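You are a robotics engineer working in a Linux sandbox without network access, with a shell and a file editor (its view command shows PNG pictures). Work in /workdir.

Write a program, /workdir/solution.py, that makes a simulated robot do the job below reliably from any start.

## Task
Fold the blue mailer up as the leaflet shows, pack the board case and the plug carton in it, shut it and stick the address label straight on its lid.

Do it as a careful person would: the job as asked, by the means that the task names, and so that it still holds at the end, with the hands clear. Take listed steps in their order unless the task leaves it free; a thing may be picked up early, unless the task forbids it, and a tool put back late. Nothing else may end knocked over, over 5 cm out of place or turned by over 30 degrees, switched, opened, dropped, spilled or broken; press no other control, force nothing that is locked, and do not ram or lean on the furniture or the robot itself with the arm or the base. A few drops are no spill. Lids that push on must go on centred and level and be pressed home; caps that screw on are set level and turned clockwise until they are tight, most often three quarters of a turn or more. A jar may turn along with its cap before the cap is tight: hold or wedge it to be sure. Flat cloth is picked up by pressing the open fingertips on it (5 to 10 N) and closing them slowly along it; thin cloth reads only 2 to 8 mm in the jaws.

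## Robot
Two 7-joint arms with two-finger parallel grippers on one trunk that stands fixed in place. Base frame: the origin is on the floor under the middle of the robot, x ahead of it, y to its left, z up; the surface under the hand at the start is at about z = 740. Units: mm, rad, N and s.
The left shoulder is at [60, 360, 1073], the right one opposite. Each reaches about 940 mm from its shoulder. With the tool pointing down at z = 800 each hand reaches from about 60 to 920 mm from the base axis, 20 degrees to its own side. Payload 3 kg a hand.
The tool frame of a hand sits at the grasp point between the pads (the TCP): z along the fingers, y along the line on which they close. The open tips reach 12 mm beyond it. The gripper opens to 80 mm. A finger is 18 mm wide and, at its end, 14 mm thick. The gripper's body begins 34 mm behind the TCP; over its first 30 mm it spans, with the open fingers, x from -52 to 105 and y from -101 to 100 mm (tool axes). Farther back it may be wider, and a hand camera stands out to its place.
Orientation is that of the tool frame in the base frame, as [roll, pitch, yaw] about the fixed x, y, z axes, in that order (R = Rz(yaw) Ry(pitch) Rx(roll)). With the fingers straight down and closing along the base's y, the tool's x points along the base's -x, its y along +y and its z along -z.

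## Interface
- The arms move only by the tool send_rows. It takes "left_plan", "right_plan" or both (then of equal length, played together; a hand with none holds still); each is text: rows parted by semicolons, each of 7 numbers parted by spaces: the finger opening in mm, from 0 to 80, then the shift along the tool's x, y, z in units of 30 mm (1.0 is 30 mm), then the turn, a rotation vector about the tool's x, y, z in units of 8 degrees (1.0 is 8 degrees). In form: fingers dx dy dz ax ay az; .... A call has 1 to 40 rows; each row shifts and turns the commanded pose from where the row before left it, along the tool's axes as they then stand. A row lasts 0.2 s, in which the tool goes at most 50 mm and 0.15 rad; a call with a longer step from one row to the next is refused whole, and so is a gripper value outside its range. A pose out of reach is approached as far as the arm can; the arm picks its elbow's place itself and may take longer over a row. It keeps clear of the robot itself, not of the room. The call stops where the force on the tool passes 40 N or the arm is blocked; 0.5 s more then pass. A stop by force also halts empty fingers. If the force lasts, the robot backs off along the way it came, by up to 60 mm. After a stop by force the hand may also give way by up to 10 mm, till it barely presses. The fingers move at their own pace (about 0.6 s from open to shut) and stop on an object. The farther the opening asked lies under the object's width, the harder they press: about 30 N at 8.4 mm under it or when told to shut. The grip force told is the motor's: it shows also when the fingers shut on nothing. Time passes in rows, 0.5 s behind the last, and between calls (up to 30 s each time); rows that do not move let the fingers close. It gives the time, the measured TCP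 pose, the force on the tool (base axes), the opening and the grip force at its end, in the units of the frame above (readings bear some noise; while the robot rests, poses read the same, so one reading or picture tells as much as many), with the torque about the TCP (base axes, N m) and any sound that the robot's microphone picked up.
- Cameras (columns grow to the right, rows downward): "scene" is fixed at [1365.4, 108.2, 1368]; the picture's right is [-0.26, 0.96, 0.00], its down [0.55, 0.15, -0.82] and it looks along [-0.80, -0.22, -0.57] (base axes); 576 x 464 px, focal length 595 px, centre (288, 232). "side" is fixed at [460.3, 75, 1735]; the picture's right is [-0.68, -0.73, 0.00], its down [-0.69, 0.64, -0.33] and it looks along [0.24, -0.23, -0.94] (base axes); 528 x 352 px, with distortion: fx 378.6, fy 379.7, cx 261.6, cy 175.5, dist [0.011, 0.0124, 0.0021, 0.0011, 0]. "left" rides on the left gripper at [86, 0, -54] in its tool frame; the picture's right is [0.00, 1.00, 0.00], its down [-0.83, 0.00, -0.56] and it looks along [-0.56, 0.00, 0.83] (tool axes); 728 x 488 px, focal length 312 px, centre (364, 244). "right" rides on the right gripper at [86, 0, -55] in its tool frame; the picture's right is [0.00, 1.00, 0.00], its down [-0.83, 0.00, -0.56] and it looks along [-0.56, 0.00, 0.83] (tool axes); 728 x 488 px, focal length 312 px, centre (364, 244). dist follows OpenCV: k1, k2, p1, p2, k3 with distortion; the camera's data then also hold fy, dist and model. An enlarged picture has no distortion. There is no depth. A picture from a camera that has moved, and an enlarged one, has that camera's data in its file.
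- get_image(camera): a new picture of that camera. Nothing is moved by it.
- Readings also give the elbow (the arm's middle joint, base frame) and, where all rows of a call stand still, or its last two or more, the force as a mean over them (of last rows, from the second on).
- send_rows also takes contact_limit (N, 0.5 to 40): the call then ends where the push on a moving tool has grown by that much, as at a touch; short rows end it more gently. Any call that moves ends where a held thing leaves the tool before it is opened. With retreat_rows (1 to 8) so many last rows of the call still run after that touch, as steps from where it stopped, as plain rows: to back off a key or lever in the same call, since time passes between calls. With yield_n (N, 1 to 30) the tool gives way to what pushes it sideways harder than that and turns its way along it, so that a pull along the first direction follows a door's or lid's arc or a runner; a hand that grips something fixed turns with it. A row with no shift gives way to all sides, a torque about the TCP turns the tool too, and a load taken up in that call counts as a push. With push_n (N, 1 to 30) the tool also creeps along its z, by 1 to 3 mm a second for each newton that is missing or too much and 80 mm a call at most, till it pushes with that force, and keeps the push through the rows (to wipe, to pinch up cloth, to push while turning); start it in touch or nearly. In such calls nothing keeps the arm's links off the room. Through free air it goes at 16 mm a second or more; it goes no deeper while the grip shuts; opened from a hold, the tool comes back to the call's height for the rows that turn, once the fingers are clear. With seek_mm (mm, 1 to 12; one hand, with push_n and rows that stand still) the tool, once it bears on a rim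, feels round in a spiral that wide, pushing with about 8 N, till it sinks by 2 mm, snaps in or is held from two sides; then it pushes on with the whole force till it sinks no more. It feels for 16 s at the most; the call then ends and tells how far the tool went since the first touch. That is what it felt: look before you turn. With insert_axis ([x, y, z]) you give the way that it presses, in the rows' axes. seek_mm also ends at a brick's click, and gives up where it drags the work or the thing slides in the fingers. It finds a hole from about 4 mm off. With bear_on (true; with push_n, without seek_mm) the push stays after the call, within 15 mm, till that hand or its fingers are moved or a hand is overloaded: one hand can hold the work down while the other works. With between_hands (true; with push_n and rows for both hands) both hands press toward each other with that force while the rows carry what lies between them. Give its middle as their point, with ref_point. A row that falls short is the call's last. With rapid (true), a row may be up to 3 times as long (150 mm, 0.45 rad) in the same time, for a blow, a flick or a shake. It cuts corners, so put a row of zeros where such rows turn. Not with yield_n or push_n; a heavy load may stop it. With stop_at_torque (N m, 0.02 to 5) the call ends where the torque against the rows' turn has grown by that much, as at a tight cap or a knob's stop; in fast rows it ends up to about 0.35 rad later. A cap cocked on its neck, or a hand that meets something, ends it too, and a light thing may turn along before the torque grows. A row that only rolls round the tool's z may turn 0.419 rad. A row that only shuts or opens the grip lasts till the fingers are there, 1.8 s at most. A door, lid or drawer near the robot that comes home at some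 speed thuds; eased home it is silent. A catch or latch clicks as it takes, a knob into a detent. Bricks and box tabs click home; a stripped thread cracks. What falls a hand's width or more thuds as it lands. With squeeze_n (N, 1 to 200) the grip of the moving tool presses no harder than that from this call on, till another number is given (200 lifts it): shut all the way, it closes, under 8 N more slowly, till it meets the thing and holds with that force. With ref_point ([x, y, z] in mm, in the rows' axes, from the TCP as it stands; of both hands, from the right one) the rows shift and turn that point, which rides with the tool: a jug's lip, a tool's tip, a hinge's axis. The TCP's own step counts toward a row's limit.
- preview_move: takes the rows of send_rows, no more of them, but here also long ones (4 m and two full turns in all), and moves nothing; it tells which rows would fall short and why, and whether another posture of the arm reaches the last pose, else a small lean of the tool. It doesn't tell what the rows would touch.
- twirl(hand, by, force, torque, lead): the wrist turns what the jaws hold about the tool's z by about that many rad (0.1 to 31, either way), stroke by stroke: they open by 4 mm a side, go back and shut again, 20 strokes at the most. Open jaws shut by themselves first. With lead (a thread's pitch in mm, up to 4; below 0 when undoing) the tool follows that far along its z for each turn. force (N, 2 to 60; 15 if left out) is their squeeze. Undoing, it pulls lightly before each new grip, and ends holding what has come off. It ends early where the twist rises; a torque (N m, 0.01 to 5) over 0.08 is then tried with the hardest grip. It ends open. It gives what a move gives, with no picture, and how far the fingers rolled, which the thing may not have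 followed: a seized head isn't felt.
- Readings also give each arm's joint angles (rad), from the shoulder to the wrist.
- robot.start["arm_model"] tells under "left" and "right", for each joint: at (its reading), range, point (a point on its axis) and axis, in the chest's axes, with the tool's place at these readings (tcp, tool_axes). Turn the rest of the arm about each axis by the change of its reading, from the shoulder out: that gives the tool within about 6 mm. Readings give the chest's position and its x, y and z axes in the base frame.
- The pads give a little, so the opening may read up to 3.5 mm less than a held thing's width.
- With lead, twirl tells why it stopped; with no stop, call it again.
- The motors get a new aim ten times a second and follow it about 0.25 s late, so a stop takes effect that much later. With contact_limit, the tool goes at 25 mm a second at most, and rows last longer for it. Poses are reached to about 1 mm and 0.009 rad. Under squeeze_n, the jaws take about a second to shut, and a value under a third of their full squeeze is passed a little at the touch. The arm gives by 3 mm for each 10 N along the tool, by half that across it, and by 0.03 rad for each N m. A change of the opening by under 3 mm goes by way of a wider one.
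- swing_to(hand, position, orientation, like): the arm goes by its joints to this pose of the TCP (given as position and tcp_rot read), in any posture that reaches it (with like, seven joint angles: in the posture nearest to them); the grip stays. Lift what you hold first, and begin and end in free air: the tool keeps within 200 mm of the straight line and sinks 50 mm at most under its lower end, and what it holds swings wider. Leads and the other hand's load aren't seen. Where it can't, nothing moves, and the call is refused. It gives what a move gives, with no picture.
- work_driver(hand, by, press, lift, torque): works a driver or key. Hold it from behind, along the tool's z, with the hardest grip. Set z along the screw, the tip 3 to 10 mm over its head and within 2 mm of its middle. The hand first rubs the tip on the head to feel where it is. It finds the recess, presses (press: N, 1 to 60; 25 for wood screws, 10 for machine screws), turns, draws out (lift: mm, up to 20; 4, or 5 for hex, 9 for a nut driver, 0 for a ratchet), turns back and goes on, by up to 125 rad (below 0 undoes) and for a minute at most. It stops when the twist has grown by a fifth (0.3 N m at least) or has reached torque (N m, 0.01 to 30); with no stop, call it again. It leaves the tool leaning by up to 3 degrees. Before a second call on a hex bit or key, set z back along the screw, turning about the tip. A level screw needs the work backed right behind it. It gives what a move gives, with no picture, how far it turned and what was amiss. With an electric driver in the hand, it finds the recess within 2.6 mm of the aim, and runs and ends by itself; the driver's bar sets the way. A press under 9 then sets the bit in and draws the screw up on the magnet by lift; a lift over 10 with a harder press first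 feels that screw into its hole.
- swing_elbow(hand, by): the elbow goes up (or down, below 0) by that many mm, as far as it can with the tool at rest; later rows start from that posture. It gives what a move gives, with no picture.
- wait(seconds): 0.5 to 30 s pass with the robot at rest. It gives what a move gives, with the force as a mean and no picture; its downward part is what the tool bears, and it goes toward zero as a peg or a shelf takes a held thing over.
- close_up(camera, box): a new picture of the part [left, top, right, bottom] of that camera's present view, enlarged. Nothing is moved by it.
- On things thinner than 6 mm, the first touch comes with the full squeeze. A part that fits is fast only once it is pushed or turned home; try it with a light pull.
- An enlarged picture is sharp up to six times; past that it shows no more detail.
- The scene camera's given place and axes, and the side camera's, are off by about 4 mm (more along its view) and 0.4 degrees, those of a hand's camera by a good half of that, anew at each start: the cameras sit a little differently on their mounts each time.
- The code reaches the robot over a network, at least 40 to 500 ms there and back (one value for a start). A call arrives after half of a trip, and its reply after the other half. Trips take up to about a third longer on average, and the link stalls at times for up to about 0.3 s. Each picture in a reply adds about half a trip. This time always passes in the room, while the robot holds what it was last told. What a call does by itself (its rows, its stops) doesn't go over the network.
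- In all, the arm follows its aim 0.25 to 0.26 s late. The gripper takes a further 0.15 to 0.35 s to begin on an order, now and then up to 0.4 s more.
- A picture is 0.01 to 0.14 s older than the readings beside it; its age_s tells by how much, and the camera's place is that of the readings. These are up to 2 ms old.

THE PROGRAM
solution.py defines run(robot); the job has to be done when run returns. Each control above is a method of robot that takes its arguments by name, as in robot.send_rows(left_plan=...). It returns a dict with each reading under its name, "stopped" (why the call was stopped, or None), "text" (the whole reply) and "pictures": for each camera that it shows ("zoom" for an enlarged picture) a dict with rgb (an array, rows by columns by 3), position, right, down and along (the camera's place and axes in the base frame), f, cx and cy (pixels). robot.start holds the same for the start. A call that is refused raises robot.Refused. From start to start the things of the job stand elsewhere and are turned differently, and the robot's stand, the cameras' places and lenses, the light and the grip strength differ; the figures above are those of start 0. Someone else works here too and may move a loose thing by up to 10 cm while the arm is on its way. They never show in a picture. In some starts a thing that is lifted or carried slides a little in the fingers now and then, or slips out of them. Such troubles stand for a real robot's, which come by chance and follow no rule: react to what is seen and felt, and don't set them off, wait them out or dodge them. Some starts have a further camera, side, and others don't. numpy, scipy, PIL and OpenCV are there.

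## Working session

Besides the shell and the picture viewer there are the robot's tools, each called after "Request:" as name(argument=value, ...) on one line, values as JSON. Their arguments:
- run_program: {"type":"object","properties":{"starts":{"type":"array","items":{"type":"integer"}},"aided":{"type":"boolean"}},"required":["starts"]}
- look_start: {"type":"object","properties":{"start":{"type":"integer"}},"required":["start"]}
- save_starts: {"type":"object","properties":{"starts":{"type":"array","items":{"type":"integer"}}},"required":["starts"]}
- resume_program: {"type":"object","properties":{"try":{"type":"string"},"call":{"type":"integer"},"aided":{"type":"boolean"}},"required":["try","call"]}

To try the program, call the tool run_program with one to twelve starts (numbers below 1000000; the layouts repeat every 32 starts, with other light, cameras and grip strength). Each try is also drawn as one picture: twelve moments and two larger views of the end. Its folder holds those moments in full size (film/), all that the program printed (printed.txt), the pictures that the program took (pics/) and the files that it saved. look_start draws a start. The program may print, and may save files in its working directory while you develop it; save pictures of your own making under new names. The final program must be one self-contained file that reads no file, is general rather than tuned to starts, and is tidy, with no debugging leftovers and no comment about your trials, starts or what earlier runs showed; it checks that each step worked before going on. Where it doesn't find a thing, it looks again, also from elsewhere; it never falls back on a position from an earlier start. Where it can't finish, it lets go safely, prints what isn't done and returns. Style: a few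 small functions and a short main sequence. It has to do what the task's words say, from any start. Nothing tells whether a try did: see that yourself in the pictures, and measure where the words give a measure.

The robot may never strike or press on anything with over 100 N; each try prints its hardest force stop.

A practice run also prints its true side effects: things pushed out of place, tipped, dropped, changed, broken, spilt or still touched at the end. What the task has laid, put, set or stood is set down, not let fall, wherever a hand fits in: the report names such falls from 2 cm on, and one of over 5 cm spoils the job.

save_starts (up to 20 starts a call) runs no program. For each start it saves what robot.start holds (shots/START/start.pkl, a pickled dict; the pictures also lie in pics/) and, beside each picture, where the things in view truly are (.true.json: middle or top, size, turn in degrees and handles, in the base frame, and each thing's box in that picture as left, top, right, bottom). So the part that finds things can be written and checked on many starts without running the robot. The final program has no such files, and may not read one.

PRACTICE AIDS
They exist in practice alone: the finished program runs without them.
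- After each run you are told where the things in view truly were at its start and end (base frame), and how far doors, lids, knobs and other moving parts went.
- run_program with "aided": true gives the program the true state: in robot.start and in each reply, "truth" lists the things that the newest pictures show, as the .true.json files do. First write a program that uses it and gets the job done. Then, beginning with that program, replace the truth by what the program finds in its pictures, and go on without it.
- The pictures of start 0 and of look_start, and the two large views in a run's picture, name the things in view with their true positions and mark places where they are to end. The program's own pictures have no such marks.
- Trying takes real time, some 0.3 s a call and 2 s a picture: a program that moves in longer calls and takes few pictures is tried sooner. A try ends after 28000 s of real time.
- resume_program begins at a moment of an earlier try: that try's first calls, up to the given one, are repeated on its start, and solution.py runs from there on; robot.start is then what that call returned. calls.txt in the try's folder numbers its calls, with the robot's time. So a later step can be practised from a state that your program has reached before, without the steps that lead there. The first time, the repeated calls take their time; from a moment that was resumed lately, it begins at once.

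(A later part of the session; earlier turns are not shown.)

```bash
cd /workdir; cat mk; wc -l dev/core.py dev/eyes.py dev/job.py dev/steps.py dev/dbg.py; cat dev/core.py
```

```text
#!/bin/bash
cd /workdir; cat dev/core.py dev/job.py dev/dbg.py dev/$1.py > solution.py; python3 -m py_compile solution.py
  222 dev/core.py
  292 dev/eyes.py
  340 dev/job.py
  277 dev/steps.py
   71 dev/dbg.py
 1202 total
import contextlib
import itertools
import re

import cv2
import numpy as np
from scipy.optimize import least_squares
from scipy.spatial.transform import Rotation

HANDS = ('left', 'right')
SHOULDER = {'left': np.array([60., 360, 1073]), 'right': np.array([60., -360, 1073])}
TABLE = 740.0
TIP = 12.0          # the fingertips reach this far beyond the TCP
FINGER = 14.0       # thickness of a finger
ROWS = 24           # rows sent in one call
UP = np.array([0., 0, 1])
GIVE = np.array([.2, .2, .3])      # mm that an arm gives for each newton


class Trouble(Exception):
    """A step did not work."""


def need(condition, trouble):
    if not condition:
        raise Trouble(trouble)


def vec(*a):
    return np.array(a, float)


def sin(a):
    return np.sin(np.radians(a))


def cos(a):
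    return np.cos(np.radians(a))


def wrap(a, period=360):
    return (a + period / 2) % period - period / 2


def bearing(v):
    return np.degrees(np.arctan2(v[1], v[0]))


def rot(axis, a):
    return Rotation.from_euler(axis, a, degrees=True).as_matrix()


def tool(heading, lean=0, side=0):
    """Fingers down, camera toward heading; the top leans toward the camera and to its right."""
    return rot('z', heading) @ rot('y', lean) @ rot('x', side) @ np.diag([1., -1, -1])


def split(hand, p, R):
    """Heading (in the wrist's range, so that it can be interpolated) and tilt of a tool pose."""
    axis = np.cross([0, 0, 1], -R[:, 2])
    tilt = axis / (np.linalg.norm(axis) + 1e-12) * np.arctan2(np.linalg.norm(axis), -R[2, 2])
    x = Rotation.from_rotvec(-tilt).apply(R[:, 0])
    low = bearing(SHOULDER[hand] - p + 220 * R[:, 2]) % 360 - (225 if hand == 'left' else 135)
    return (bearing(x) - low) % 360 + low, tilt


class Frame:
    """A frame on the table. With side -1 its x is mirrored, so that one routine serves both ends of the box."""

    def __init__(self, origin, yaw, side=1):
        self.o, self.yaw, self.side = vec(*origin), yaw, side
        self.R = rot('z', yaw) * vec(side, 1, 1)

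    def mirrored(self, side):
        return Frame(self.o, self.yaw, side)

    def at(self, x, y, yaw):
        return Frame(self.out((x, y, 0)), self.yaw + yaw)

    def near(self, other, distance, angle):
        return np.linalg.norm(self.o - other.o) < distance and abs(wrap(self.yaw - other.yaw)) < angle

    def tool_out(self, R):
        return self.R @ R * vec(1, self.side, 1)

    def tool_into(self, R):
        return self.R.T @ R * vec(1, self.side, 1)

    def out(self, p):
        return self.o + np.asarray(p, float) @ self.R.T

    def into(self, p):
        return (np.asarray(p, float) - self.o) @ self.R


class Arms:
    """Both arms. A pose is (point midway between the fingertips, orientation, opening) in self.frame."""

    def __init__(self, robot):
        self.robot = robot
        self.frame = Frame((0, 0, 0), 0)
        self.now = robot.start if 'left_position' in robot.start else robot.wait(seconds=0.5)
        self.aim = {h: (*self.measured(h), self.now[h + '_grip_width']) for h in HANDS}
        self.off = {h: np.zeros(3) for h in HANDS}      # how far a free hand came to rest beside its aim
        self.clicks = 0

    def measured(self, hand):
        R = Rotation.from_euler('xyz', self.now[hand + '_tcp_rot']).as_matrix()
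        return vec(*self.now[hand + '_position']) + TIP * R[:, 2], R

    def tip(self, hand):
        return self.frame.into(self.measured(hand)[0])

    def goal(self, hand):
        return self.frame.into(self.aim[hand][0])

    def facing(self, hand):
        return self.frame.tool_into(self.aim[hand][1])

    def force(self, hand):
        return vec(*self.now[hand + '_wrist_force']) @ self.frame.R

    def width(self, hand):
        return self.now[hand + '_grip_width']

    def grips(self, hand, thickness):
        return abs(self.width(hand) - thickness) < 1.5 + .2 * thickness

    def absolute(self, hand, way):
        """The way's poses in the base frame; what a pose leaves out stays as it was."""
        poses = [self.aim[hand]]
        for p, R, g in ((*w, None, None, None)[:3] for w in way):
            p0, R0, g0 = poses[-1]
            poses.append((p0 if p is None else self.frame.out(p), R0 if R is None else self.frame.tool_out(R),
                          g0 if g is None else g))
        return poses[1:]

    def steps(self, hand, way, step, turn):
        out = []
        for (p0, R0, _), (p, R, g) in zip([self.aim[hand]] + way, way):
            (h0, t0), (h1, t1) = split(hand, p0, R0), split(hand, p, R)
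            swing = abs(h1 - h0) + np.degrees(np.linalg.norm(t1 - t0))
            n = int(max(np.linalg.norm(p - p0) / step, swing / turn)) + 1
            for k in np.arange(1, n + 1) / n:
                Q = Rotation.from_rotvec(t0 + k * (t1 - t0)).as_matrix() @ tool(h0 + k * (h1 - h0))
                out.append((p0 + k * (p - p0), Q, g))
        return out

    def plan(self, hand, poses):
        rows, start = [], (self.aim[hand][0] + self.off[hand], *self.aim[hand][1:])
        for (p0, R0, _), (p, R, g) in zip([start] + poses, poses):
            shift = R0.T @ (p - TIP * R[:, 2] - p0 + TIP * R0[:, 2]) / 30
            turn = Rotation.from_matrix(R0.T @ R).as_rotvec(degrees=True) / 8
            rows.append(' '.join(f'{x:.5f}' for x in (np.clip(g, 0, 80), *shift, *turn)))
        return ';'.join(rows)

    def arrive(self, hand, poses):
        self.aim[hand] = poses[-1]
        error = self.measured(hand)[0] - poses[-1][0]
        at_rest = len(poses) > 3 and np.allclose(poses[-4][0], poses[-1][0]) and np.linalg.norm(self.force(hand)) < 1.6
        self.off[hand] = .7 * error * (at_rest and 1.2 < np.linalg.norm(error) < 9)

    def play(self, ways, step, turn, retries, options):
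        poses = {h: self.steps(h, way, step, turn) for h, way in ways.items()}
        n = max(map(len, poses.values()))
        poses = {h: (p + p[-1:] * n)[:n] for h, p in poses.items()}
        for i in range(0, n, ROWS):
            idle = {h: [self.aim[h]] * 3 for h in HANDS if h not in ways}
            rows = {h + '_plan': self.plan(h, p[i:i + ROWS]) for h, p in poses.items()}
            self.now = self.robot.send_rows(**rows, **options)
            self.clicks += self.now['text'].count('click')
            for h, p in poses.items():
                self.arrive(h, p[i:i + ROWS])
            stopped = self.now['stopped']
            short = [h for h in HANDS if stopped or h + ' hand out of reach' in self.now['text']]
            for h in short:
                self.aim[h], self.off[h] = (*self.measured(h), self.aim[h][2]), np.zeros(3)
            row = i + ROWS
            if short and not stopped:
                retries -= .7
                need(retries >= 0, 'a place is out of reach')
            if stopped:
                for h, way in idle.items():
                    if np.linalg.norm(way[0][0] - self.aim[h][0]) > 1.5:
                        self.play({h: way}, 4, turn, retries - 1, {})
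                if 'contact_limit' in options and 'limit at 40' not in stopped:
                    return True
                retries -= .3 if 'left the tool' in stopped else 1
                need(retries >= 0, 'an arm is held up: ' + stopped)
                row, step = i + int((re.findall(r'row (\d+)', stopped) or [1])[0]) - 1, min(step, 10)
            for h in ways:
                self.raise_elbow(h)
            if short and row < n:
                return self.play({h: p[row:] + p[-1:] for h, p in poses.items()}, step, turn, retries, options)
        return False

    def raise_elbow(self, hand):
        """Turning the tool makes the elbow wander sideways; a free hand's elbow is brought back up."""
        p, R = self.aim[hand][:2]
        across = np.cross(p - 222 * R[:, 2] - SHOULDER[hand], UP)
        aside = (self.now[hand + '_elbow'] - SHOULDER[hand]) @ across / np.linalg.norm(across)
        if abs(aside) > 70 and np.linalg.norm(self.force(hand)) < 5 and not 1.5 < self.width(hand) < 13:
            self.now = self.robot.swing_elbow(hand=hand, by=200)
            for h in HANDS if self.now['stopped'] else ():
                self.off[h] = self.measured(h)[0] - self.aim[h][0]

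    def move(self, ways, step=40, turn=8, retries=2, **options):
        """Takes each hand through its list of poses; tells whether a touch ended the move.
        A stop by force slackens both arms, so the idle hand takes up its hold again before the move goes on."""
        return self.play({h: self.absolute(h, way) for h, way in ways.items()}, step, turn, retries, options)

    def go(self, hand, *way, **options):
        return self.move({hand: way}, **options)

    def bear(self, hand, force, axes=(1, 1, 1), tries=4, tolerance=2.0):
        """Shifts the hand's aim until it feels that force along the given axes."""
        for _ in range(tries):
            excess = (self.force(hand) - force) * axes
            if np.linalg.norm(excess) < tolerance:
                return True
            self.go(hand, (self.goal(hand) + excess * GIVE,), (), ())
        return False
```

```bash
cd /workdir; cat dev/job.py
```

```text
HINGE_X, HINGE_Y, HINGE_Z = 93.3, 56.3, 1.5
LID = 60.3
STILL = ((),) * 3
OUTWARD = {'left': 1, 'right': -1}


def stand(arms, hand):
    """Lowers the fingertips until they just touch the table, or to its level where they are past its edge."""
    x, y, _ = arms.goal(hand)
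    for z in (.5, -.3, -1.1, -1.9):
        arms.go(hand, ((x, y, z),), *STILL, step=3)
        if arms.force(hand)[2] > 1.6:
            return arms.go(hand, ((x, y, z + (arms.force(hand)[2] - .5) * GIVE[2]),))
    arms.go(hand, ((x, y, z + .8 - arms.tip(hand)[2]),))


def press(arms, hand, height, force):
    arms.go(hand, ((*arms.goal(hand)[:2], height - 1 - force * GIVE[2]),), *STILL, step=4)
    arms.bear(hand, force * UP, axes=(.6, .6, 1), tolerance=3)


def nudge(arms, hand, out, push):
    """Creeps inward until an edge pushes back, apart from the drag of the table under the fingertips."""
    for _ in range(10):
        f = arms.force(hand)
        missing = push + np.clip(f[2], 0, 4) - f @ out
        if missing < 1:
            return True
        arms.go(hand, (arms.goal(hand) - .5 * missing * out + max(0, f[2] - 1.5) * GIVE * UP,), (), ())
    return False


def lift_edge(arms, hand, out, radius, push, angle, lean=0.0):
    """Raises a flat panel by rubbing its edge upward. The hand stands on the table 5 mm outside the edge.
    The first stroke only leaves the edge standing clear of the table; the second takes it higher up the finger."""
    foot, R = arms.goal(hand), arms.facing(hand)

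    def arc(rest, a, slack=0.0):
        tip = Rotation.from_rotvec(np.cross(UP, out) * lean * max(0, a - 15), degrees=True).as_matrix()
        turn = radius * ((cos(a) - cos(rest)) * out + (sin(a) - sin(rest)) * UP)
        return corner + turn + FINGER * tip @ out + slack * out, tip @ R
    for rest, top in ((0, 29), (4, angle)):
        arms.go(hand, (foot - 6 * out,), *STILL, step=3)
        nudge(arms, hand, out, push)
        corner = arms.goal(hand) - FINGER * out
        arms.go(hand, *[arc(rest, a) for a in np.linspace(rest, top, int(top / 4))], step=12)
        if not rest:
            arms.go(hand, *[arc(0, 29 - 3 * k, k) for k in range(1, 8)], (foot + 3 * UP + 3 * out, R), (foot,), step=12)


def crease_back(arms, holder, worker):
    arms.move({worker: [((55, 134, 8),), *STILL], holder: [((-20, -74, 12),), *STILL]})
    stand(arms, worker)
    press(arms, holder, 5.5, 14)
    lift_edge(arms, worker, vec(0, 1, 0), 170.8, 5, 84, lean=.4)
    arms.go(worker, ((55, 60, 150),), ((55, 140, 120),), ((55, 150, 60), tool(180, 0, 35)))


def raise_front(arms, holder, worker):
    def finger(y, z):
        return vec(54, y, z) + FINGER * vec(0, cos(35), -sin(35)), tool(180, 0, 35)

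    def behind(a):
        r = np.interp(a, (45, 110, 150), (52, 45, 43))
        return finger(HINGE_Y + r * cos(a), HINGE_Z + r * sin(a))
    arms.move({holder: [((-20, -80, 30),), ((10, -80, 100), tool(-90, 14), 76), ((10, 8, 100),), ((10, 8, 56),)],
               worker: [finger(130, 52), finger(92, 50)]}, step=20)
    arms.move({holder: [((10, 10, 26),), ((10, 12, 10),), *STILL], worker: [finger(92, 42), behind(44)]}, step=4)
    press(arms, holder, 4.5, 18)
    arms.go(worker, *[behind(a) for a in range(50, 96, 5)], (), behind(70), behind(44), step=6)
    arms.go(holder, ((10, 12, 12),), ((10, -32, 12), tool(-90, 8)), *STILL, step=10)
    press(arms, holder, 4, 20)
    arms.go(worker, *[behind(a) for a in range(50, 156, 5)], *STILL, step=6)
    arms.robot.wait(seconds=20)
    arms.go(worker, *[behind(a) for a in range(140, 59, -10)], ((54, 125, 90),))
    arms.go(holder, ((10, -28, 30), tool(-90)), ((10, -28, 200),), ((0, -200, 260),))


def pinch_front(arms, hand, x, lean, z):
    R = tool(180, lean)
    arms.go(hand, ((x - 66 * sin(lean), 68, z + 66), R, 46), ((x, 66, z),), *STILL)
    arms.go(hand, ((x, HINGE_Y, z), R, 0), *STILL)
    need(arms.grips(hand, 3.5), 'the front wall is not between the fingers')


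def let_go(arms, hand, facing=None):
    """Opens the fingers, takes the palm forward from the lid, and draws back along the tool."""
    p, R = arms.goal(hand) + (0, 11, 0), arms.facing(hand) if facing is None else facing
    arms.go(hand, (None, None, 46), *STILL)
    arms.go(hand, (p, R), (p - 70 * R[:, 2],))


def raise_back(arms, holder, worker, start):
    """The holder presses on a side panel while the worker swings the lid, and with it the back wall, forward."""
    def behind(a):
        R = tool(-90, np.interp(a, (40, 90, 125, 160), (0, 42, 42, 22)))
        r = np.interp(a, (40, 90, 125, 150), (219, 194, 74, 66))
        touch = vec(-20, -HINGE_Y - r * cos(a), HINGE_Z + r * sin(a))
        return touch + 10 * R[:, 0] + np.interp(a, (40, 90), (26, 0)) * R[:, 2], R
    arms.move({holder: [((-196, 40, 150), tool(190, -3, 19), 0), ((-196, 18, 16),), *STILL],
               worker: [((-20, -266, 200), tool(-90), 0), (behind(start - 3)[0] - (0, 6, 0), behind(start - 3)[1])]})
    press(arms, holder, 8, 18)
    arms.go(worker, *[behind(a) for a in np.linspace(start - 3, 90, 12)], step=20)
    arms.go(worker, *[behind(a) for a in np.linspace(92, 125, 8)], step=20)
    arms.go(worker, *[behind(a) for a in range(128, 150, 3)], *STILL)
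    for a in (152, 155, 158, 161, 164):
        arms.go(worker, behind(a), *STILL)
        if arms.force(worker)[2] > 25:
            break
    arms.robot.wait(seconds=25)
    arms.go(worker, *[behind(a) for a in np.linspace(150, 110, 6)], ((-20, -140, 150),), ((-20, -200, 270), tool(-90)), step=25)
    arms.go(holder, ((-196, 24, 60),), ((-170, 70, 120), tool(180)))


def slide(arms, hand, *targets):
    """Slides the box, held by a wall, through the target frames."""
    p, R = arms.goal(hand), arms.facing(hand)
    for target in targets:
        start, end = arms.frame, target.mirrored(arms.frame.side)
        frames = [Frame(start.o + k * (end.o - start.o), start.yaw + k * (end.yaw - start.yaw), end.side)
                  for k in np.linspace(0, 1, 10)]
        arms.frame = end
        arms.go(hand, *[(end.into(f.out(p)), end.tool_into(f.tool_out(R))) for f in frames], *STILL, step=15, turn=5)


def fold_ears(arms, hand):
    back = [((125, -34, 30), tool(-5, 31, -7), 78), ((125, -17, 33), tool(5, 35, 0), 78), ((116, -9, 35), tool(25, 31, 5), 68),
            ((102, -2, 35), tool(41, 26, 14), 59), ((83, 2, 32), tool(57, 22, 21), 52),
            ((60, -2, 31), tool(73, 23, 23), 48), ((44, -11, 31), tool(84, 24, 24), 48),
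            ((31, -25, 30), tool(94, 25, 25), 48)]
    arms.go(hand, ((190, -100, 150), tool(0, 33, -12), 0), ((170, -114, 50),), ((118, -114, 40),), *STILL, step=25)
    arms.go(hand, (None, None, 80), *STILL, ((118, -102, 40),), *STILL, step=5)
    arms.go(hand, ((170, -110, 46),), ((185, -70, 90),), ((170, -36, 50), *back[0][1:]), ((155, -36, 34),), *STILL, step=20)
    arms.go(hand, back[0], *STILL, step=10)
    for b in back[1:]:
        arms.go(hand, b, (), (), step=8, turn=5)
    arms.robot.wait(seconds=4)
    arms.go(hand, *back[-2:3:-1], ((105, 0, 45),), ((135, 10, 110),), ((165, 85, 90), tool(90, 20), 80), step=15)

    def front(a):
        return vec(90 + 47 + 36 * cos(a), HINGE_Y - 36 * sin(a), 30),
    arms.go(hand, front(-60), *STILL)
    arms.go(hand, *[front(a) for a in range(-40, 121, 10)], *STILL, step=5)
    arms.robot.wait(seconds=4)
    arms.go(hand, *[front(a) for a in range(110, 20, -15)], ((175, 30, 90),), ((185, 40, 130), tool(50, 10)), *STILL)


def raise_side(arms, holder, worker):
    """The holder tips the box, so that the worker gets a finger under the side panel's edge and swings it up."""
    def corner(x, z, side, lean=0, g=0):
        R = tool(90, lean, side)
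        return vec(x, 6, z) + (FINGER + g / 2) * R[:, 1], R, g
    p, R = arms.goal(holder), arms.facing(holder)
    pivot, tip = vec(-110, 0, 0), rot('y', -9)
    arms.move({holder: [(pivot + tip @ (arms.tip(holder) - pivot), tip @ R)]}, turn=3)
    arms.move({worker: [corner(222, 110, 22), corner(220, 28, 22), *STILL]})
    arms.go(worker, corner(204, 28, 22), *STILL, step=5)
    arms.move({holder: [(p, R)], worker: [corner(195, 28, 22)]}, step=3, turn=3)
    arms.go(worker, corner(184, 46, 24), corner(171, 60, 26), corner(158, 70, 26), *STILL, step=6)
    arms.go(worker, corner(136, 80, 26), corner(115, 85, 25), corner(93, 88, 22), *STILL, step=6)
    arms.go(worker, corner(72, 95, 18, 10, 35), corner(52, 88, 15, 15, 70), *STILL, step=5)
    arms.go(worker, corner(42, 76, 14, 20, 70), corner(38, 66, 12, 23, 70), *STILL, step=5)


def straddle(arms, hand):
    arms.go(hand, ((88, 6, 47), tool(90, 23, 8)), *STILL, step=4)
    for x, z, side, g in ((77, 47, 4, 46), (80, 39, 0, 37), (83, 34, 0, 28)):
        arms.go(hand, ((x, 6, z), tool(90, 23, side), g), *STILL, step=4)


def lock_side(arms, hand):
    """Pinches the double wall together, rocking it so that the tabs pass over the floor, and presses them home."""
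    arms.clicks = 0
    for x, side, g in ((84, -6, 24), (86, -6, 17), (87, 0, 14), (88, 6, 11), (89, 12, 6), (90, 0, 6),
                       (90, 0, 0), (91, -5, 0), (90, 10, 0), (91, 0, 0)):
        if g or arms.clicks < 2:
            arms.go(hand, ((x, 6, 33), tool(90, 23, side), g), *STILL, step=4, turn=3)
    arms.go(hand, (None, None, 40), *STILL, ((90, 34, 100),), (None, None, 0), *STILL, ((86, 6, 72),), *STILL)
    for z in range(66, 50, -2):
        arms.go(hand, ((86, 6, z),), *STILL)
        if arms.force(hand)[2] > 15:
            break
    arms.go(hand, ((86, 20, 110),), ((170, 50, 150), tool(60, 20), 60), *STILL)


def pinch_side(arms, hand):
    arms.go(hand, ((89, 40, 110), tool(90, 16), 40), ((89, 20, 42),), *STILL)
    arms.go(hand, (None, None, 0), *STILL)
    need(arms.grips(hand, 10), 'the side wall is not between the fingers')


def radius(hand, p):
    return np.linalg.norm((p - SHOULDER[hand])[:2])


def reaching(hand, p, z):
    """Pose for closed fingers over a far point; the tool leans toward the shoulder no more than it must."""
    lean, heading = np.interp(radius(hand, p), (770, 800, 840, 880), (8, 12, 25, 38)), bearing(p - SHOULDER[hand])
    return vec(p[0] - 6 * cos(heading), p[1] - 6 * sin(heading), z), tool(heading, -lean, -10), 0


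def draw_nearer(arms, hand, spot, end):
    """Presses on an item and drags it."""
    arms.go(hand, reaching(hand, spot, 32), *STILL)
    arms.go(hand, reaching(hand, spot, 21), *STILL, step=4)
    for p in np.linspace(spot, end, 2 + int(np.linalg.norm(end - spot) / 45)):
        arms.go(hand, reaching(hand, p, arms.goal(hand)[2]), *STILL, step=10)
        arms.bear(hand, 6 * UP, axes=UP, tolerance=1.5)
    arms.go(hand, reaching(hand, end, 110), *STILL)


def above(hand, item, z):
    """Pose from which the jaws close across an item, with the camera on the shoulder's side."""
    back = bearing(SHOULDER[hand] - item.o)
    heading = back + wrap(item.yaw - back, 180)
    return vec(item.o[0] + 7 * cos(heading), item.o[1] + 7 * sin(heading), z), tool(heading, 4), 80


def take(arms, hand, item):
    arms.go(hand, above(hand, item, 30), *STILL)
    arms.go(hand, above(hand, item, 6), *STILL, step=8)
    arms.go(hand, (None, None, 0), *STILL)
    arms.go(hand, above(hand, item, 105)[:2], *STILL, step=20)


def put_in(arms, hand, x, width):
    side = OUTWARD[hand]
    arms.go(hand, ((side * 255, -170, 105), tool(90, 4)), ((side * 255, 10, 105),), ((x, 10, 105),), ((x, 6, 80),), *STILL, step=30)
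    need(arms.grips(hand, width), 'the item has slipped out of the fingers')
    arms.go(hand, ((x, 6, 24),), *STILL, step=10)
    for z in range(19, 8, -2):
        arms.go(hand, ((x, 6, z),), *STILL)
        if arms.force(hand)[2] > 3:
            break
    arms.go(hand, (None, None, width + 9), *STILL)
    arms.go(hand, ((x, 12, 75),), ((x, 16, 110), None, 80), *STILL)


def fold_wing(arms, hand):
    """With the hand level, the front finger swings the wing round, and the jaws then pinch it flat on the lid."""
    def front_finger(a, g):
        r, corner = (np.interp(a, (0, 90), (38, 44)), FINGER) if a <= 90 else (30, 0)
        return vec(85 + r * cos(a) + 1.5 * sin(a), -54 + r * sin(a) - 1.5 * cos(a) - corner - g / 2, 118), tool(0, 70), g
    arms.go(hand, ((215, -60, 150), tool(0, 35), 36), ((175, -110, 145), tool(0, 50)), ((150, -108, 128), tool(0, 70)), front_finger(-20, 36), *STILL)
    arms.go(hand, *[front_finger(a, 36) for a in range(-10, 91, 10)], *STILL, step=6)
    for a, g in ((105, 35), (120, 31), (135, 26), (150, 20), (165, 13)):
        arms.go(hand, front_finger(a, g), *STILL, step=5)
    arms.go(hand, ((55, -52, 118), None, 0), *STILL)
    arms.robot.wait(seconds=10)
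    arms.go(hand, front_finger(130, 34), *STILL, front_finger(100, 40), ((130, -45, 125),), ((165, -40, 135), tool(0, 60)), ((215, -20, 150), tool(0, 30)), step=15)


def flap_point(lid, flap, r):
    """A point on the tuck flap's outer face, r from its crease, and that face's normal."""
    a = lid + flap
    normal = vec(0, -cos(a), sin(a))
    return vec(-28, -55.3 + 109 * sin(lid) + r * sin(a), 61.2 + 109 * cos(lid) + r * cos(a)) + 1.5 * normal, normal


def on_flap(lid, flap, r, lean=14, side=-12):
    """Pose in which the closed fingertips' rounded edge bears on the tuck flap."""
    (touch, normal), R = flap_point(lid, flap, r), tool(90, lean, side)
    return touch + 4 * normal - 5 * np.sign(normal @ -R[:, 0]) * R[:, 0] + 4 * R[:, 2], R, 0


def under_flap(lid, flap, lean):
    """Pose in which the flap's free edge rests against the side of the closed fingers."""
    R = tool(90, lean, -12)
    return flap_point(lid, flap, 50)[0] + 9 * R[:, 0] + 10 * R[:, 2], R, 0


def hold_wall_down(arms, holder):
    arms.go(holder, ((150, 0, 120), tool(0, 38), 70), ((95, 0, 72),), *STILL)
    press(arms, holder, 61, 22)


def swing_lid(arms, hand, start):
    arms.go(hand, ((-150, -60, 260), tool(90, 0, -25), 0), ((-30, -95, 250),), on_flap(start - 8, 0, 36, 0, -25), *STILL)
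    arms.go(hand, *[on_flap(a, 0, 38, 0, -25) for a in np.arange(start, 79, 6)], on_flap(82, 0, 42, 12), *STILL, step=15)


def crease_flap(arms, hand):
    """Bends the flap down over the front wall, then pushes its free edge up and in."""
    arms.go(hand, *[on_flap(88, a, 42, 12) for a in (0, 12, 24, 36, 46)], *STILL, step=4)
    arms.go(hand, under_flap(87, 52, 12), *STILL, step=4)
    for lid, flap, lean in ((80, 70, 12), (70, 86, 14), (62, 92, 16), (56, 98, 18), (50, 112, 20), (46, 124, 22)):
        arms.go(hand, under_flap(lid, flap, lean), *STILL, step=5)
    arms.robot.wait(seconds=6)
    arms.go(hand, under_flap(51, 100, 18), under_flap(53, 80, 14), under_flap(53, 60, 14), ((-28, 105, 115),), ((-40, 80, 140),), *STILL, step=8)


def tuck_flap(arms, hand):
    """Bends the flap in and draws the lid down by it, until its edge is behind the front wall."""
    for lid, flap in ((53, 55), (54, 75), (54, 90), (54, 105), (53, 119), (60, 119), (66, 118), (69, 115), (71, 112)):
        arms.go(hand, on_flap(lid, flap, 29), *STILL, step=5)
    arms.go(hand, ((-28, 85, 70),), *STILL, step=5)


def press_lid(arms, holder, worker):
    arms.move({holder: [((110, 0, 90),), ((230, -20, 150),)], worker: [((-40, 85, 140),)]})
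    arms.go(worker, ((0, 26, 140), tool(90, 4)), ((0, 26, 100),), *STILL, step=15)
    for z in (80, 68, 62, 59, 57, 55):
        arms.go(worker, ((0, 34, z),), *STILL, step=5)
        if arms.force(worker)[2] > 12:
            break
    arms.go(worker, ((0, 40, 140),), ((-200, 40, 150), tool(150), 80), *STILL)


def peel_label(arms, hand):
    """Pinches the label's overhanging end and lifts it off the feeder."""
    arms.go(hand, ((0, 62, 96), None, 26), ((0, 56, 80),), *STILL)
    arms.go(hand, ((0, 42, 77),), ((0, 30, 77),), *STILL, step=8)
    arms.go(hand, ((0, 30, 79), None, 14), *STILL, ((0, 30, 84), None, 0), *STILL)
    arms.go(hand, ((0, 27, 100),), ((0, 22, 120),), ((0, 16, 140),), ((0, 16, 165),), step=6)


def lay_label(arms, holder, worker, x):
    """Lays the label down from its far end on; the worker holds it while the holder's finger slips out from under it."""
    def held(a):
        return (x, -43 + 71 * cos(a), LID + 71 * sin(a)), tool(180, 0, 50)
    arms.go(holder, (vec(0, 0, 40) + held(45)[0], held(45)[1]), *STILL)
    arms.go(holder, held(45), *STILL, step=5)
    arms.go(holder, *[held(a) for a in (38, 31, 24, 17, 11)], *STILL, step=3)
    arms.go(worker, ((x + 170, -70, 130), tool(-40, 36), 0), ((x + 45, -50, 95), tool(-55, 40)), ((x + 8, -26, LID + 14),), *STILL)
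    press(arms, worker, LID + 4, 6)
    p, R = arms.goal(holder), arms.facing(holder)
    arms.go(holder, (p - 6 * R[:, 1], R, 12), *STILL)
    arms.go(holder, (p - 6 * R[:, 1] + vec(0, 45, 0),), *STILL, step=4)
    arms.go(holder, ((x - 20, 80, 120),), ((-150, 40, 140), tool(150, -12, 40)), ((-210, -20, 150), tool(150)), ((-230, -20, 150), tool(170, 20)), turn=6)


def rub_label(arms, hand, x):
    arms.go(hand, (arms.goal(hand) + 15 * UP,), ((x, -32, LID + 12), tool(-90)))
    for y in (-32, -16, 0, 16, 32):
        for g in (0, 32):
            arms.go(hand, ((x, y, LID + 7), None, g), (), ((x, y, LID + 2),), ((x, y, LID - 2.5),), *STILL)
            arms.go(hand, ((x, y, LID + 7),))
    arms.go(hand, ((x, 20, 130),), ((170, 20, 160), tool(0, 0), 80), *STILL)
```

```bash
cd /workdir; cat dev/steps.py; cat dev/dbg.py; cat lg
```

```text
# ---------------------------------------------------------------- the steps: look, act, look again

FLOOR = Frame((0, 0, TABLE), 0)
LABEL = 'address label'
LABEL_X = -19       # where the leaflet shows the label on the lid


def look_round(arms, eyes):
    """Gives pictures from where the hands are, and then from two other places of the hands that are free."""
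    yield eyes.look()
    free = [h for h in HANDS if arms.goal(h)[2] > 95]
    for turn in (20, -20) if free else ():
        home = {h: [(arms.goal(h), arms.facing(h))] for h in free}
        arms.move({h: [(p + 30 * UP, rot('z', turn) @ R), *STILL] for h, [(p, R)] in home.items()})
        views = eyes.look()
        arms.move(home)
        yield views


def see_mailer(arms, eyes, expected={}):
    """Finds the mailer and works in its frame from now on; gives its crease angles."""
    need(any(eyes.find_mailer(views, expected) for views in look_round(arms, eyes)), 'the mailer is not to be seen')
    arms.frame = eyes.box(arms.frame.side)
    return eyes.shape


def see(arms, eyes, name, near, within, ground=WOOD):
    found = next(filter(None, (eyes.find(views, name, near, within, ground) for views in look_round(arms, eyes))), None)
    need(found, f'the {name} is not to be seen')
    return found


def survey(arms, eyes):
    """Finds the blank, sets the cameras right on it, and gives the table's frame."""
    for shift in (0, 60, -60):
        if eyes.find_blank(eyes.look()):
            break
        arms.frame = FLOOR
        arms.move({h: [((520 + shift, 300 * OUTWARD[h], 300), tool(180, -10), 80), *STILL] for h in HANDS})
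    else:
        raise Trouble('the blank is not to be seen')
    middle, views = eyes.box().out((0, -50, 0)), []
    arms.frame = Frame(middle, bearing(middle) / 2)
    for x, y, z, turn in ((0, 130, 200, 0), (50, 115, 170, 80)):
        arms.move({h: [((x, OUTWARD[h] * y, z), tool(180 - OUTWARD[h] * turn, 20), 80), *STILL] for h in HANDS})
        views += eyes.look()
    need(eyes.find_blank(views), 'the blank has moved')
    label = eyes.find(views, LABEL, middle + FEEDER * UP, 500) or see(arms, eyes, LABEL, middle + FEEDER * UP, 500)
    eyes.table = table_edge(views, label)
    eyes.label = label


def hands_at_blank(arms, eyes):
    """The hand on the front wall's side, then the one on the lid's side."""
    side = 1 if cos(eyes.shape['yaw'] - eyes.table.yaw) > 0 else -1
    arms.frame = eyes.box(side)
    return HANDS[::side]


def fold_front(arms, eyes):
    worker, holder = hands_at_blank(arms, eyes)
    for _ in range(3):
        aimed_at = arms.frame
        arms.move({worker: [((55, 134, 60), tool(180, 0, 2), 0), *STILL], holder: [((-20, -74, 60), tool(-90, 22), 60), *STILL]})
        see_mailer(arms, eyes)
        if arms.frame.near(aimed_at, 8, 3):
            break
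    crease_back(arms, holder, worker)
    raise_front(arms, holder, worker)
    need(see_mailer(arms, eyes, {'front': 86, 'back': 30})['front'] > 70, 'the front wall has sprung back')


def fold_back(arms, eyes):
    holder, worker = hands_at_blank(arms, eyes)
    raise_back(arms, holder, worker, min(eyes.shape['back'], 80))
    ears = {('back ear', s): -40 for s in (1, -1)}
    need(see_mailer(arms, eyes, {'front': 72, 'back': 92, **ears})['back'] > 78, 'the back wall has sprung back')


def place_mailer(arms, eyes, hand, *places):
    """Slides the mailer through places in the table's frame."""
    turns = 360 * round((arms.frame.yaw - eyes.table.yaw - places[0][2]) / 360 - .1)
    slide(arms, hand, *[eyes.table.at(x, y, yaw + turns) for x, y, yaw in places])
    eyes.shape.update(x=arms.frame.o[0], y=arms.frame.o[1], yaw=arms.frame.yaw)


def check_place(arms, eyes, expected={}):
    wanted = arms.frame
    see_mailer(arms, eyes, expected)
    need(arms.frame.near(wanted, 25, 12), 'the mailer has not followed the hand')


def turn_sideways(arms, eyes):
    """Turns the front wall away from the robot, so that each hand has one end of the box before it."""
    hand, _ = hands_at_blank(arms, eyes)
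    pinch_front(arms, hand, -68, 18, 34)
    yaw = wrap(arms.frame.yaw - eyes.table.yaw)
    place_mailer(arms, eyes, hand, *[(155, -115, yaw - 25), (160, -115, -90)] * (yaw > -65), (235, -112, -90))
    let_go(arms, hand, tool(180, 32))
    check_place(arms, eyes, {'front': 86})


def hold_front(arms, eyes, side):
    """The hand from the other end holds the front wall; gives the hand that is free to work at this end."""
    holder, worker = HANDS[::side]
    arms.frame = eyes.box(side)
    if not arms.grips(holder, 3.5):
        pinch_front(arms, holder, *((-60, 28, 35) if side > 0 else (-52, 34, 40)))
        arms.bear(holder, 8 * UP)
    return holder, worker


def turn_ears_in(arms, eyes, side):
    _, worker = hold_front(arms, eyes, side)
    fold_ears(arms, worker)
    ears = {('front ear', side): 90, ('back ear', side): 87}
    shape = see_mailer(arms, eyes, {**ears, 'front': 90, 'back': 86})
    need(min(shape[ear] for ear in ears) > 55, 'an ear has sprung back')


def roll_side(arms, eyes, side):
    holder, worker = hold_front(arms, eyes, side)
    if eyes.shape['side', side] < 25:
        raise_side(arms, holder, worker)
        straddle(arms, worker)
    else:
        arms.go(worker, ((88, 20, 110), tool(90, 23), 70), ((84, 6, 40),), ((84, 6, 34), None, 34), *STILL, step=15)
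    lock_side(arms, worker)
    eyes.shape.update({(name, side): 90 for name in ('front ear', 'back ear', 'rim', 'lining')})
    need(see_mailer(arms, eyes, {('side', side): 90})['side', side] > 80 and arms.clicks > 1, 'the tabs have not clicked home')
    let_go(arms, holder)
    arms.go(holder, ((-170, 70, 150), tool(150, 20)), *STILL)
    see_mailer(arms, eyes)


def turn_round(arms, eyes):
    """Turns the open front to the robot and draws the box near, away from the items."""
    arms.frame = eyes.box()
    arms.go('left', ((-260, 0, 200), tool(180)))
    pinch_side(arms, 'right')
    place_mailer(arms, eyes, 'right', (200, -115, -270), (75, -115, -270))
    let_go(arms, 'right')
    arms.go('right', ((60, 30, 115), tool(90, 5)), ((-220, 20, 125), tool(150, 10), 80))
    arms.go('left', ((220, 20, 135), tool(30, 10), 80), *STILL)
    check_place(arms, eyes)


def beside_lid(arms, eyes, hand):
    arms.frame = eyes.box()
    arms.go(hand, ((OUTWARD[hand] * 255, -170, 115), tool(90), 80), *STILL)


def fetch(arms, eyes, name):
    """Brings a hand over the item, dragging the item nearer first where it lies too far off."""
    for hand in HANDS:
        beside_lid(arms, eyes, hand)
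    item = see(arms, eyes, name, eyes.table.out((380, -220, 0)), 330)
    hand = 'left' if eyes.box().into(item.o)[0] > 0 else 'right'
    arms.frame = FLOOR
    for _ in range(6):
        far = radius(hand, item.o) > 785
        line = np.linspace(item.o, eyes.table.out((300, -50 if hand == 'left' else -330, 0)), 60)
        arms.go(hand, (reaching(hand, line[12], 110)[0], reaching(hand, item.o, 0)[1], 80) if far else above(hand, item, 105), *STILL)
        aimed_at, item = item, see(arms, eyes, name, item.o, 150)
        if item.near(aimed_at, 15, 20):
            if not far:
                return hand, item
            end = next((p for p in line if radius(hand, p) < 770), line[-1])
            draw_nearer(arms, hand, item.o, end)
            item = see(arms, eyes, name, end, 150)
    raise Trouble(f'the {name} does not come within reach')


def pack(arms, eyes, name, x, width):
    hand, item = fetch(arms, eyes, name)
    take(arms, hand, item)
    need(arms.grips(hand, width), f'the {name} has slipped out of the fingers')
    arms.frame = eyes.box()
    put_in(arms, hand, x, width)
    inside = arms.frame.into(see(arms, eyes, name, arms.frame.out((x, 0, CARD)), 60, BLUE).o)
    arms.go(hand, ((OUTWARD[hand] * 255, 10, 130),), *STILL)
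    need(abs(inside[0] - x) < 15, f'the {name} is not at its place in the box')
    see_mailer(arms, eyes)


def turn_wing_in(arms, eyes, side):
    worker, holder = HANDS[::side]
    arms.frame = eyes.box(side)
    arms.go(holder, ((-200, 50, 135), tool(180, 10)), ((-40, 70, 135),))
    pinch_front(arms, holder, -25, 10, 38)
    if side > 0:
        place_mailer(arms, eyes, holder, (560 - eyes.table.o[0], -115, -270))
    arms.bear(holder, 8 * UP)
    see_mailer(arms, eyes)
    fold_wing(arms, worker)
    let_go(arms, holder)
    arms.go(holder, ((-60, 70, 135),), ((-215, 30, 150), None, 80), *STILL)
    need(see_mailer(arms, eyes, {('wing', side): 100})['wing', side] > 80, 'a wing has sprung back')


def shut_lid(arms, eyes):
    arms.frame = eyes.box()
    arms.go('right', ((-200, 30, 260), tool(120)))
    hold_wall_down(arms, 'left')
    swing_lid(arms, 'right', eyes.shape['lid'])
    crease_flap(arms, 'right')
    tuck_flap(arms, 'right')
    press_lid(arms, 'left', 'right')
    eyes.shape.update({('wing', 1): 90, ('wing', -1): 90})
    need(see_mailer(arms, eyes, {'lid': 90, 'flap': 88})['lid'] > 82, 'the lid has not stayed shut')


def stick_label(arms, eyes):
    for _ in range(3):
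        arms.frame = eyes.label
        arms.go('right', ((0, 70, 190), tool(180, 0, 50), 80), *STILL)
        seen = see(arms, eyes, LABEL, eyes.label.o + FEEDER * UP, 130)
        eyes.label = Frame(seen.o, eyes.label.yaw + wrap(seen.yaw - eyes.label.yaw, 180))
        if eyes.label.near(arms.frame, 10, 5):
            break
    arms.frame = eyes.label
    peel_label(arms, 'right')
    need(not eyes.find(eyes.look(), LABEL, eyes.label.o + FEEDER * UP, 10), 'the label has stayed on its feeder')
    see_mailer(arms, eyes)
    lay_label(arms, 'right', 'left', LABEL_X)
    rub_label(arms, 'left', LABEL_X)
    need(see_mailer(arms, eyes)['lid'] > 82, 'the lid has opened')
    label = see(arms, eyes, LABEL, arms.frame.out((LABEL_X, 0, LID + 2)), 50, BLUE)
    need(abs(wrap(label.yaw - arms.frame.yaw, 180)) < 8, 'the label is askew')


def back_off(arms):
    """Sets down what a hand still holds, opens the fingers and takes both hands clear."""
    arms.frame = FLOOR
    for hand in HANDS:
        if arms.aim[hand][2] == 0 and arms.width(hand) > 30:
            arms.go(hand, ((*arms.goal(hand)[:2], 4),), step=10, contact_limit=5)
        arms.go(hand, (None, None, arms.width(hand) + 12), *STILL)
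        p, rise = arms.goal(hand), -arms.facing(hand)[:, 2]
        arms.go(hand, (p + np.clip(130 - p[2], 0, 80) * rise,), ((None, None, 80)), *STILL, step=15)


STEPS = (('looking over the table', survey),
         ('raising the front wall', fold_front),
         ('raising the back wall', fold_back),
         ('turning the box sideways', turn_sideways),
         ('turning the first ears in', turn_ears_in, 1),
         ('rolling the first side wall', roll_side, 1),
         ('turning the other ears in', turn_ears_in, -1),
         ('rolling the other side wall', roll_side, -1),
         ('turning the box round', turn_round),
         ('packing the board case', pack, 'board case', -29, 54),
         ('packing the plug carton', pack, 'plug carton', 37, 40),
         ('turning the first wing in', turn_wing_in, 1),
         ('turning the other wing in', turn_wing_in, -1),
         ('shutting the lid', shut_lid),
         ('sticking the label on', stick_label))


def run(robot):
    arms, eyes = Arms(robot), Eyes(robot)
    for number, (name, step, *details) in enumerate(STEPS):
        for attempt in range(3):
            try:
                if attempt and number:
                    see_mailer(arms, eyes, {k: eyes.shape[k] for k in ('front', 'back', 'lid', 'flap', ('side', 1), ('side', -1))})
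                step(arms, eyes, *details)
                break
            except (Trouble, robot.Refused) as trouble:
                print(f'Trouble in {name}: {trouble}')
                with contextlib.suppress(Trouble, robot.Refused):
                    back_off(arms)
        else:
            return print('Not done: ' + ', '.join(step[0] for step in STEPS[number:]))
    print('The mailer is packed, shut and labelled.')

# ---------------------------------------------------------------- development only
import sys, time, pickle, json
np.set_printoptions(precision=1,suppress=True,linewidth=200)
LOG=open('log.txt','w')
def log(*a): print(*a,file=LOG,flush=True)
SHORT={'front wall':'F','back wall':'B','lid':'L','tuck flap':'T','left lid wing':'wl','right lid wing':'wr','left back ear':'ebl','right back ear':'ebr','left front ear':'efl','right front ear':'efr','left outer wall':'Ol','right outer wall':'Or','left wall top':'Tl','right wall top':'Tr','left inner wall':'Il','right inner wall':'Ir'}
TRUE={}; QLOG=[]; MAXCALLS=[900]
RANGE=np.array([[-2.86,2.86],[-1.73,1.73],[-2.86,2.86],[0.105,3.04],[-2.86,2.86],[-0.576,3.124],[-3.648,2.077]])
class Spy:
    def __init__(s,robot):
        s.robot=robot; s.start=robot.start; s.Refused=robot.Refused; s.n=0; s.arms=None; s.last={}; s.eat(robot.start)
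    def eat(s,r):
        for t in r.get('truth') or []: TRUE[SHORT.get(t['name'].replace('blue mailer ',''),t['name'])]=t
    def truth(s,full=False):
        o=[]
        for n,t in sorted(TRUE.items()):
            if n in SHORT.values():
                v=f"{t['now']:.0f}".replace('-0','0')
                if (full and v!='0') or abs(float(v)-float(s.last.get(n,0)))>1: o.append(f'{n}={v}'); s.last[n]=v
            elif n in('blue mailer','board case','plug carton','address label'):
                v=f"{[int(x) for x in t['centre']]}/{(t['yaw']+360)%360-180:.0f}/{t['tilt']}".replace(' ','')
                if v!=s.last.get(n): o.append(n.split()[1][0].upper()+v); s.last[n]=v
        return ' '.join(o)
    def __getattr__(s,name):
        def call(**k):
            f=sys._getframe(1); tags=[]
            while f and f.f_code.co_name!='run' and len(tags)<9:
                if f.f_code.co_name not in('move','play','go','<lambda>','<listcomp>','<dictcomp>'): tags.append(f.f_code.co_name)
                f=f.f_back
            assert s.n<MAXCALLS[0],'too many calls'
            r=getattr(s.robot,name)(**k); s.n+=1; s.eat(r); a=s.arms
            t=f"#{s.n} {'<'.join(tags[:2])} "
            if name=='send_rows' and a:
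                a.now=r; t+=f"t{r['time']:.0f} "
                for h in HANDS:
                    if h+'_plan' in k: t+=f"{h[0].upper()}{a.tip(h)} g{a.width(h):.0f} f{a.force(h)} "
                    elif np.linalg.norm(a.force(h))>2.5: t+=f"f{h[0]}{np.round(a.force(h)).astype(int)} "
                for h in HANDS:
                    q=np.array(r[h+'_joint angles']); m=np.minimum(q-RANGE[:,0],RANGE[:,1]-q)
                    if h+'_plan' in k and (m.min()<.25 or abs(q[2])>.6 or q[1]<.1 or QLOG): t+=f"q{np.round(q,1)} "
                extra=[l for l in r['text'].split('\n') if not l.startswith(('time','left_','right_','chest','left joints','right joints')) and l!=r['stopped']]
                t=' '.join(t.split()).replace('[ ','[')+' '+s.truth()+' '+(r['stopped'] or '')+' '+' | '.join(extra)[:200]
            elif name=='swing_elbow': h=k['hand']; t+=f"elbow {h} t{r['time']:.0f} {np.round(a.now[h+'_joint angles'],1)} -> {np.round(r[h+'_joint angles'],1)} {r['stopped'] or ''}"
            else: t+=name+' '+str(k.get('camera',''))+' '+s.truth()
            log(t); return r
        return call
def begin(robot):
    spy=Spy(robot); a=Arms(spy); spy.arms=a
    if 'blue mailer' not in TRUE: spy.get_image(camera='scene')
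    if 'blue mailer' in TRUE: a.frame=true_frame()
    return a
def true_frame():
    t=TRUE['blue mailer']; return Frame((*t['centre'][:2],740),(t['yaw']+360)%360-180)
def ang(k): return TRUE[k]['now']
def snap(a,cam='scene',size=200,at=(0,0,40)):
    """enlarged picture around a point of the box frame"""
    if cam in HANDS: return a.robot.get_image(camera=cam)
    c=CAMS.get(cam) or a.robot.get_image(camera=cam)['pictures'][cam]; CAMS[cam]=c
    d=a.frame.out(at)-c['position']; z=d@c['along']; u=c['cx']+c['f']*(d@c['right'])/z; v=c['cy']+c['f']*(d@c['down'])/z; w=size*c['f']/z
    H,W=c['rgb'].shape[:2]
    return a.robot.close_up(camera=cam,box=[int(max(0,u-w)),int(max(0,v-.8*w)),int(min(W,u+w)),int(min(H,v+.8*w))])
CAMS={}
def sync(a):
    a.robot.get_image(camera='side'); a.robot.get_image(camera='scene'); a.frame=true_frame().mirrored(a.frame.side); log(a.robot.truth(True))

def peek(a,hand,p,size=25):
    """zoom of a hand camera on a box-frame point"""
    c=a.robot.get_image(camera=hand)['pictures'][hand]
    d=a.frame.out(p)-c['position']; z=d@c['along']; u=c['cx']+c['f']*(d@c['right'])/z; v=c['cy']+c['f']*(d@c['down'])/z; w=size*c['f']/z
    return a.robot.close_up(camera=hand,box=[int(max(0,u-w)),int(max(0,v-.67*w)),int(min(728,u+w)),int(min(488,v+.67*w))])
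#!/bin/bash
# lg START [pattern] [width] [RUN]
d=$(ls -d /workdir/runs/${4:-*}_start$1 | tail -1)
grep -E "${2:-.}" $d/log.txt | sed 's/the force on the tool changed by as much.*/touch/; s/stops so far.*//; s/hardest press.*//; s/<job//' | cut -c1-${3:-200}
```

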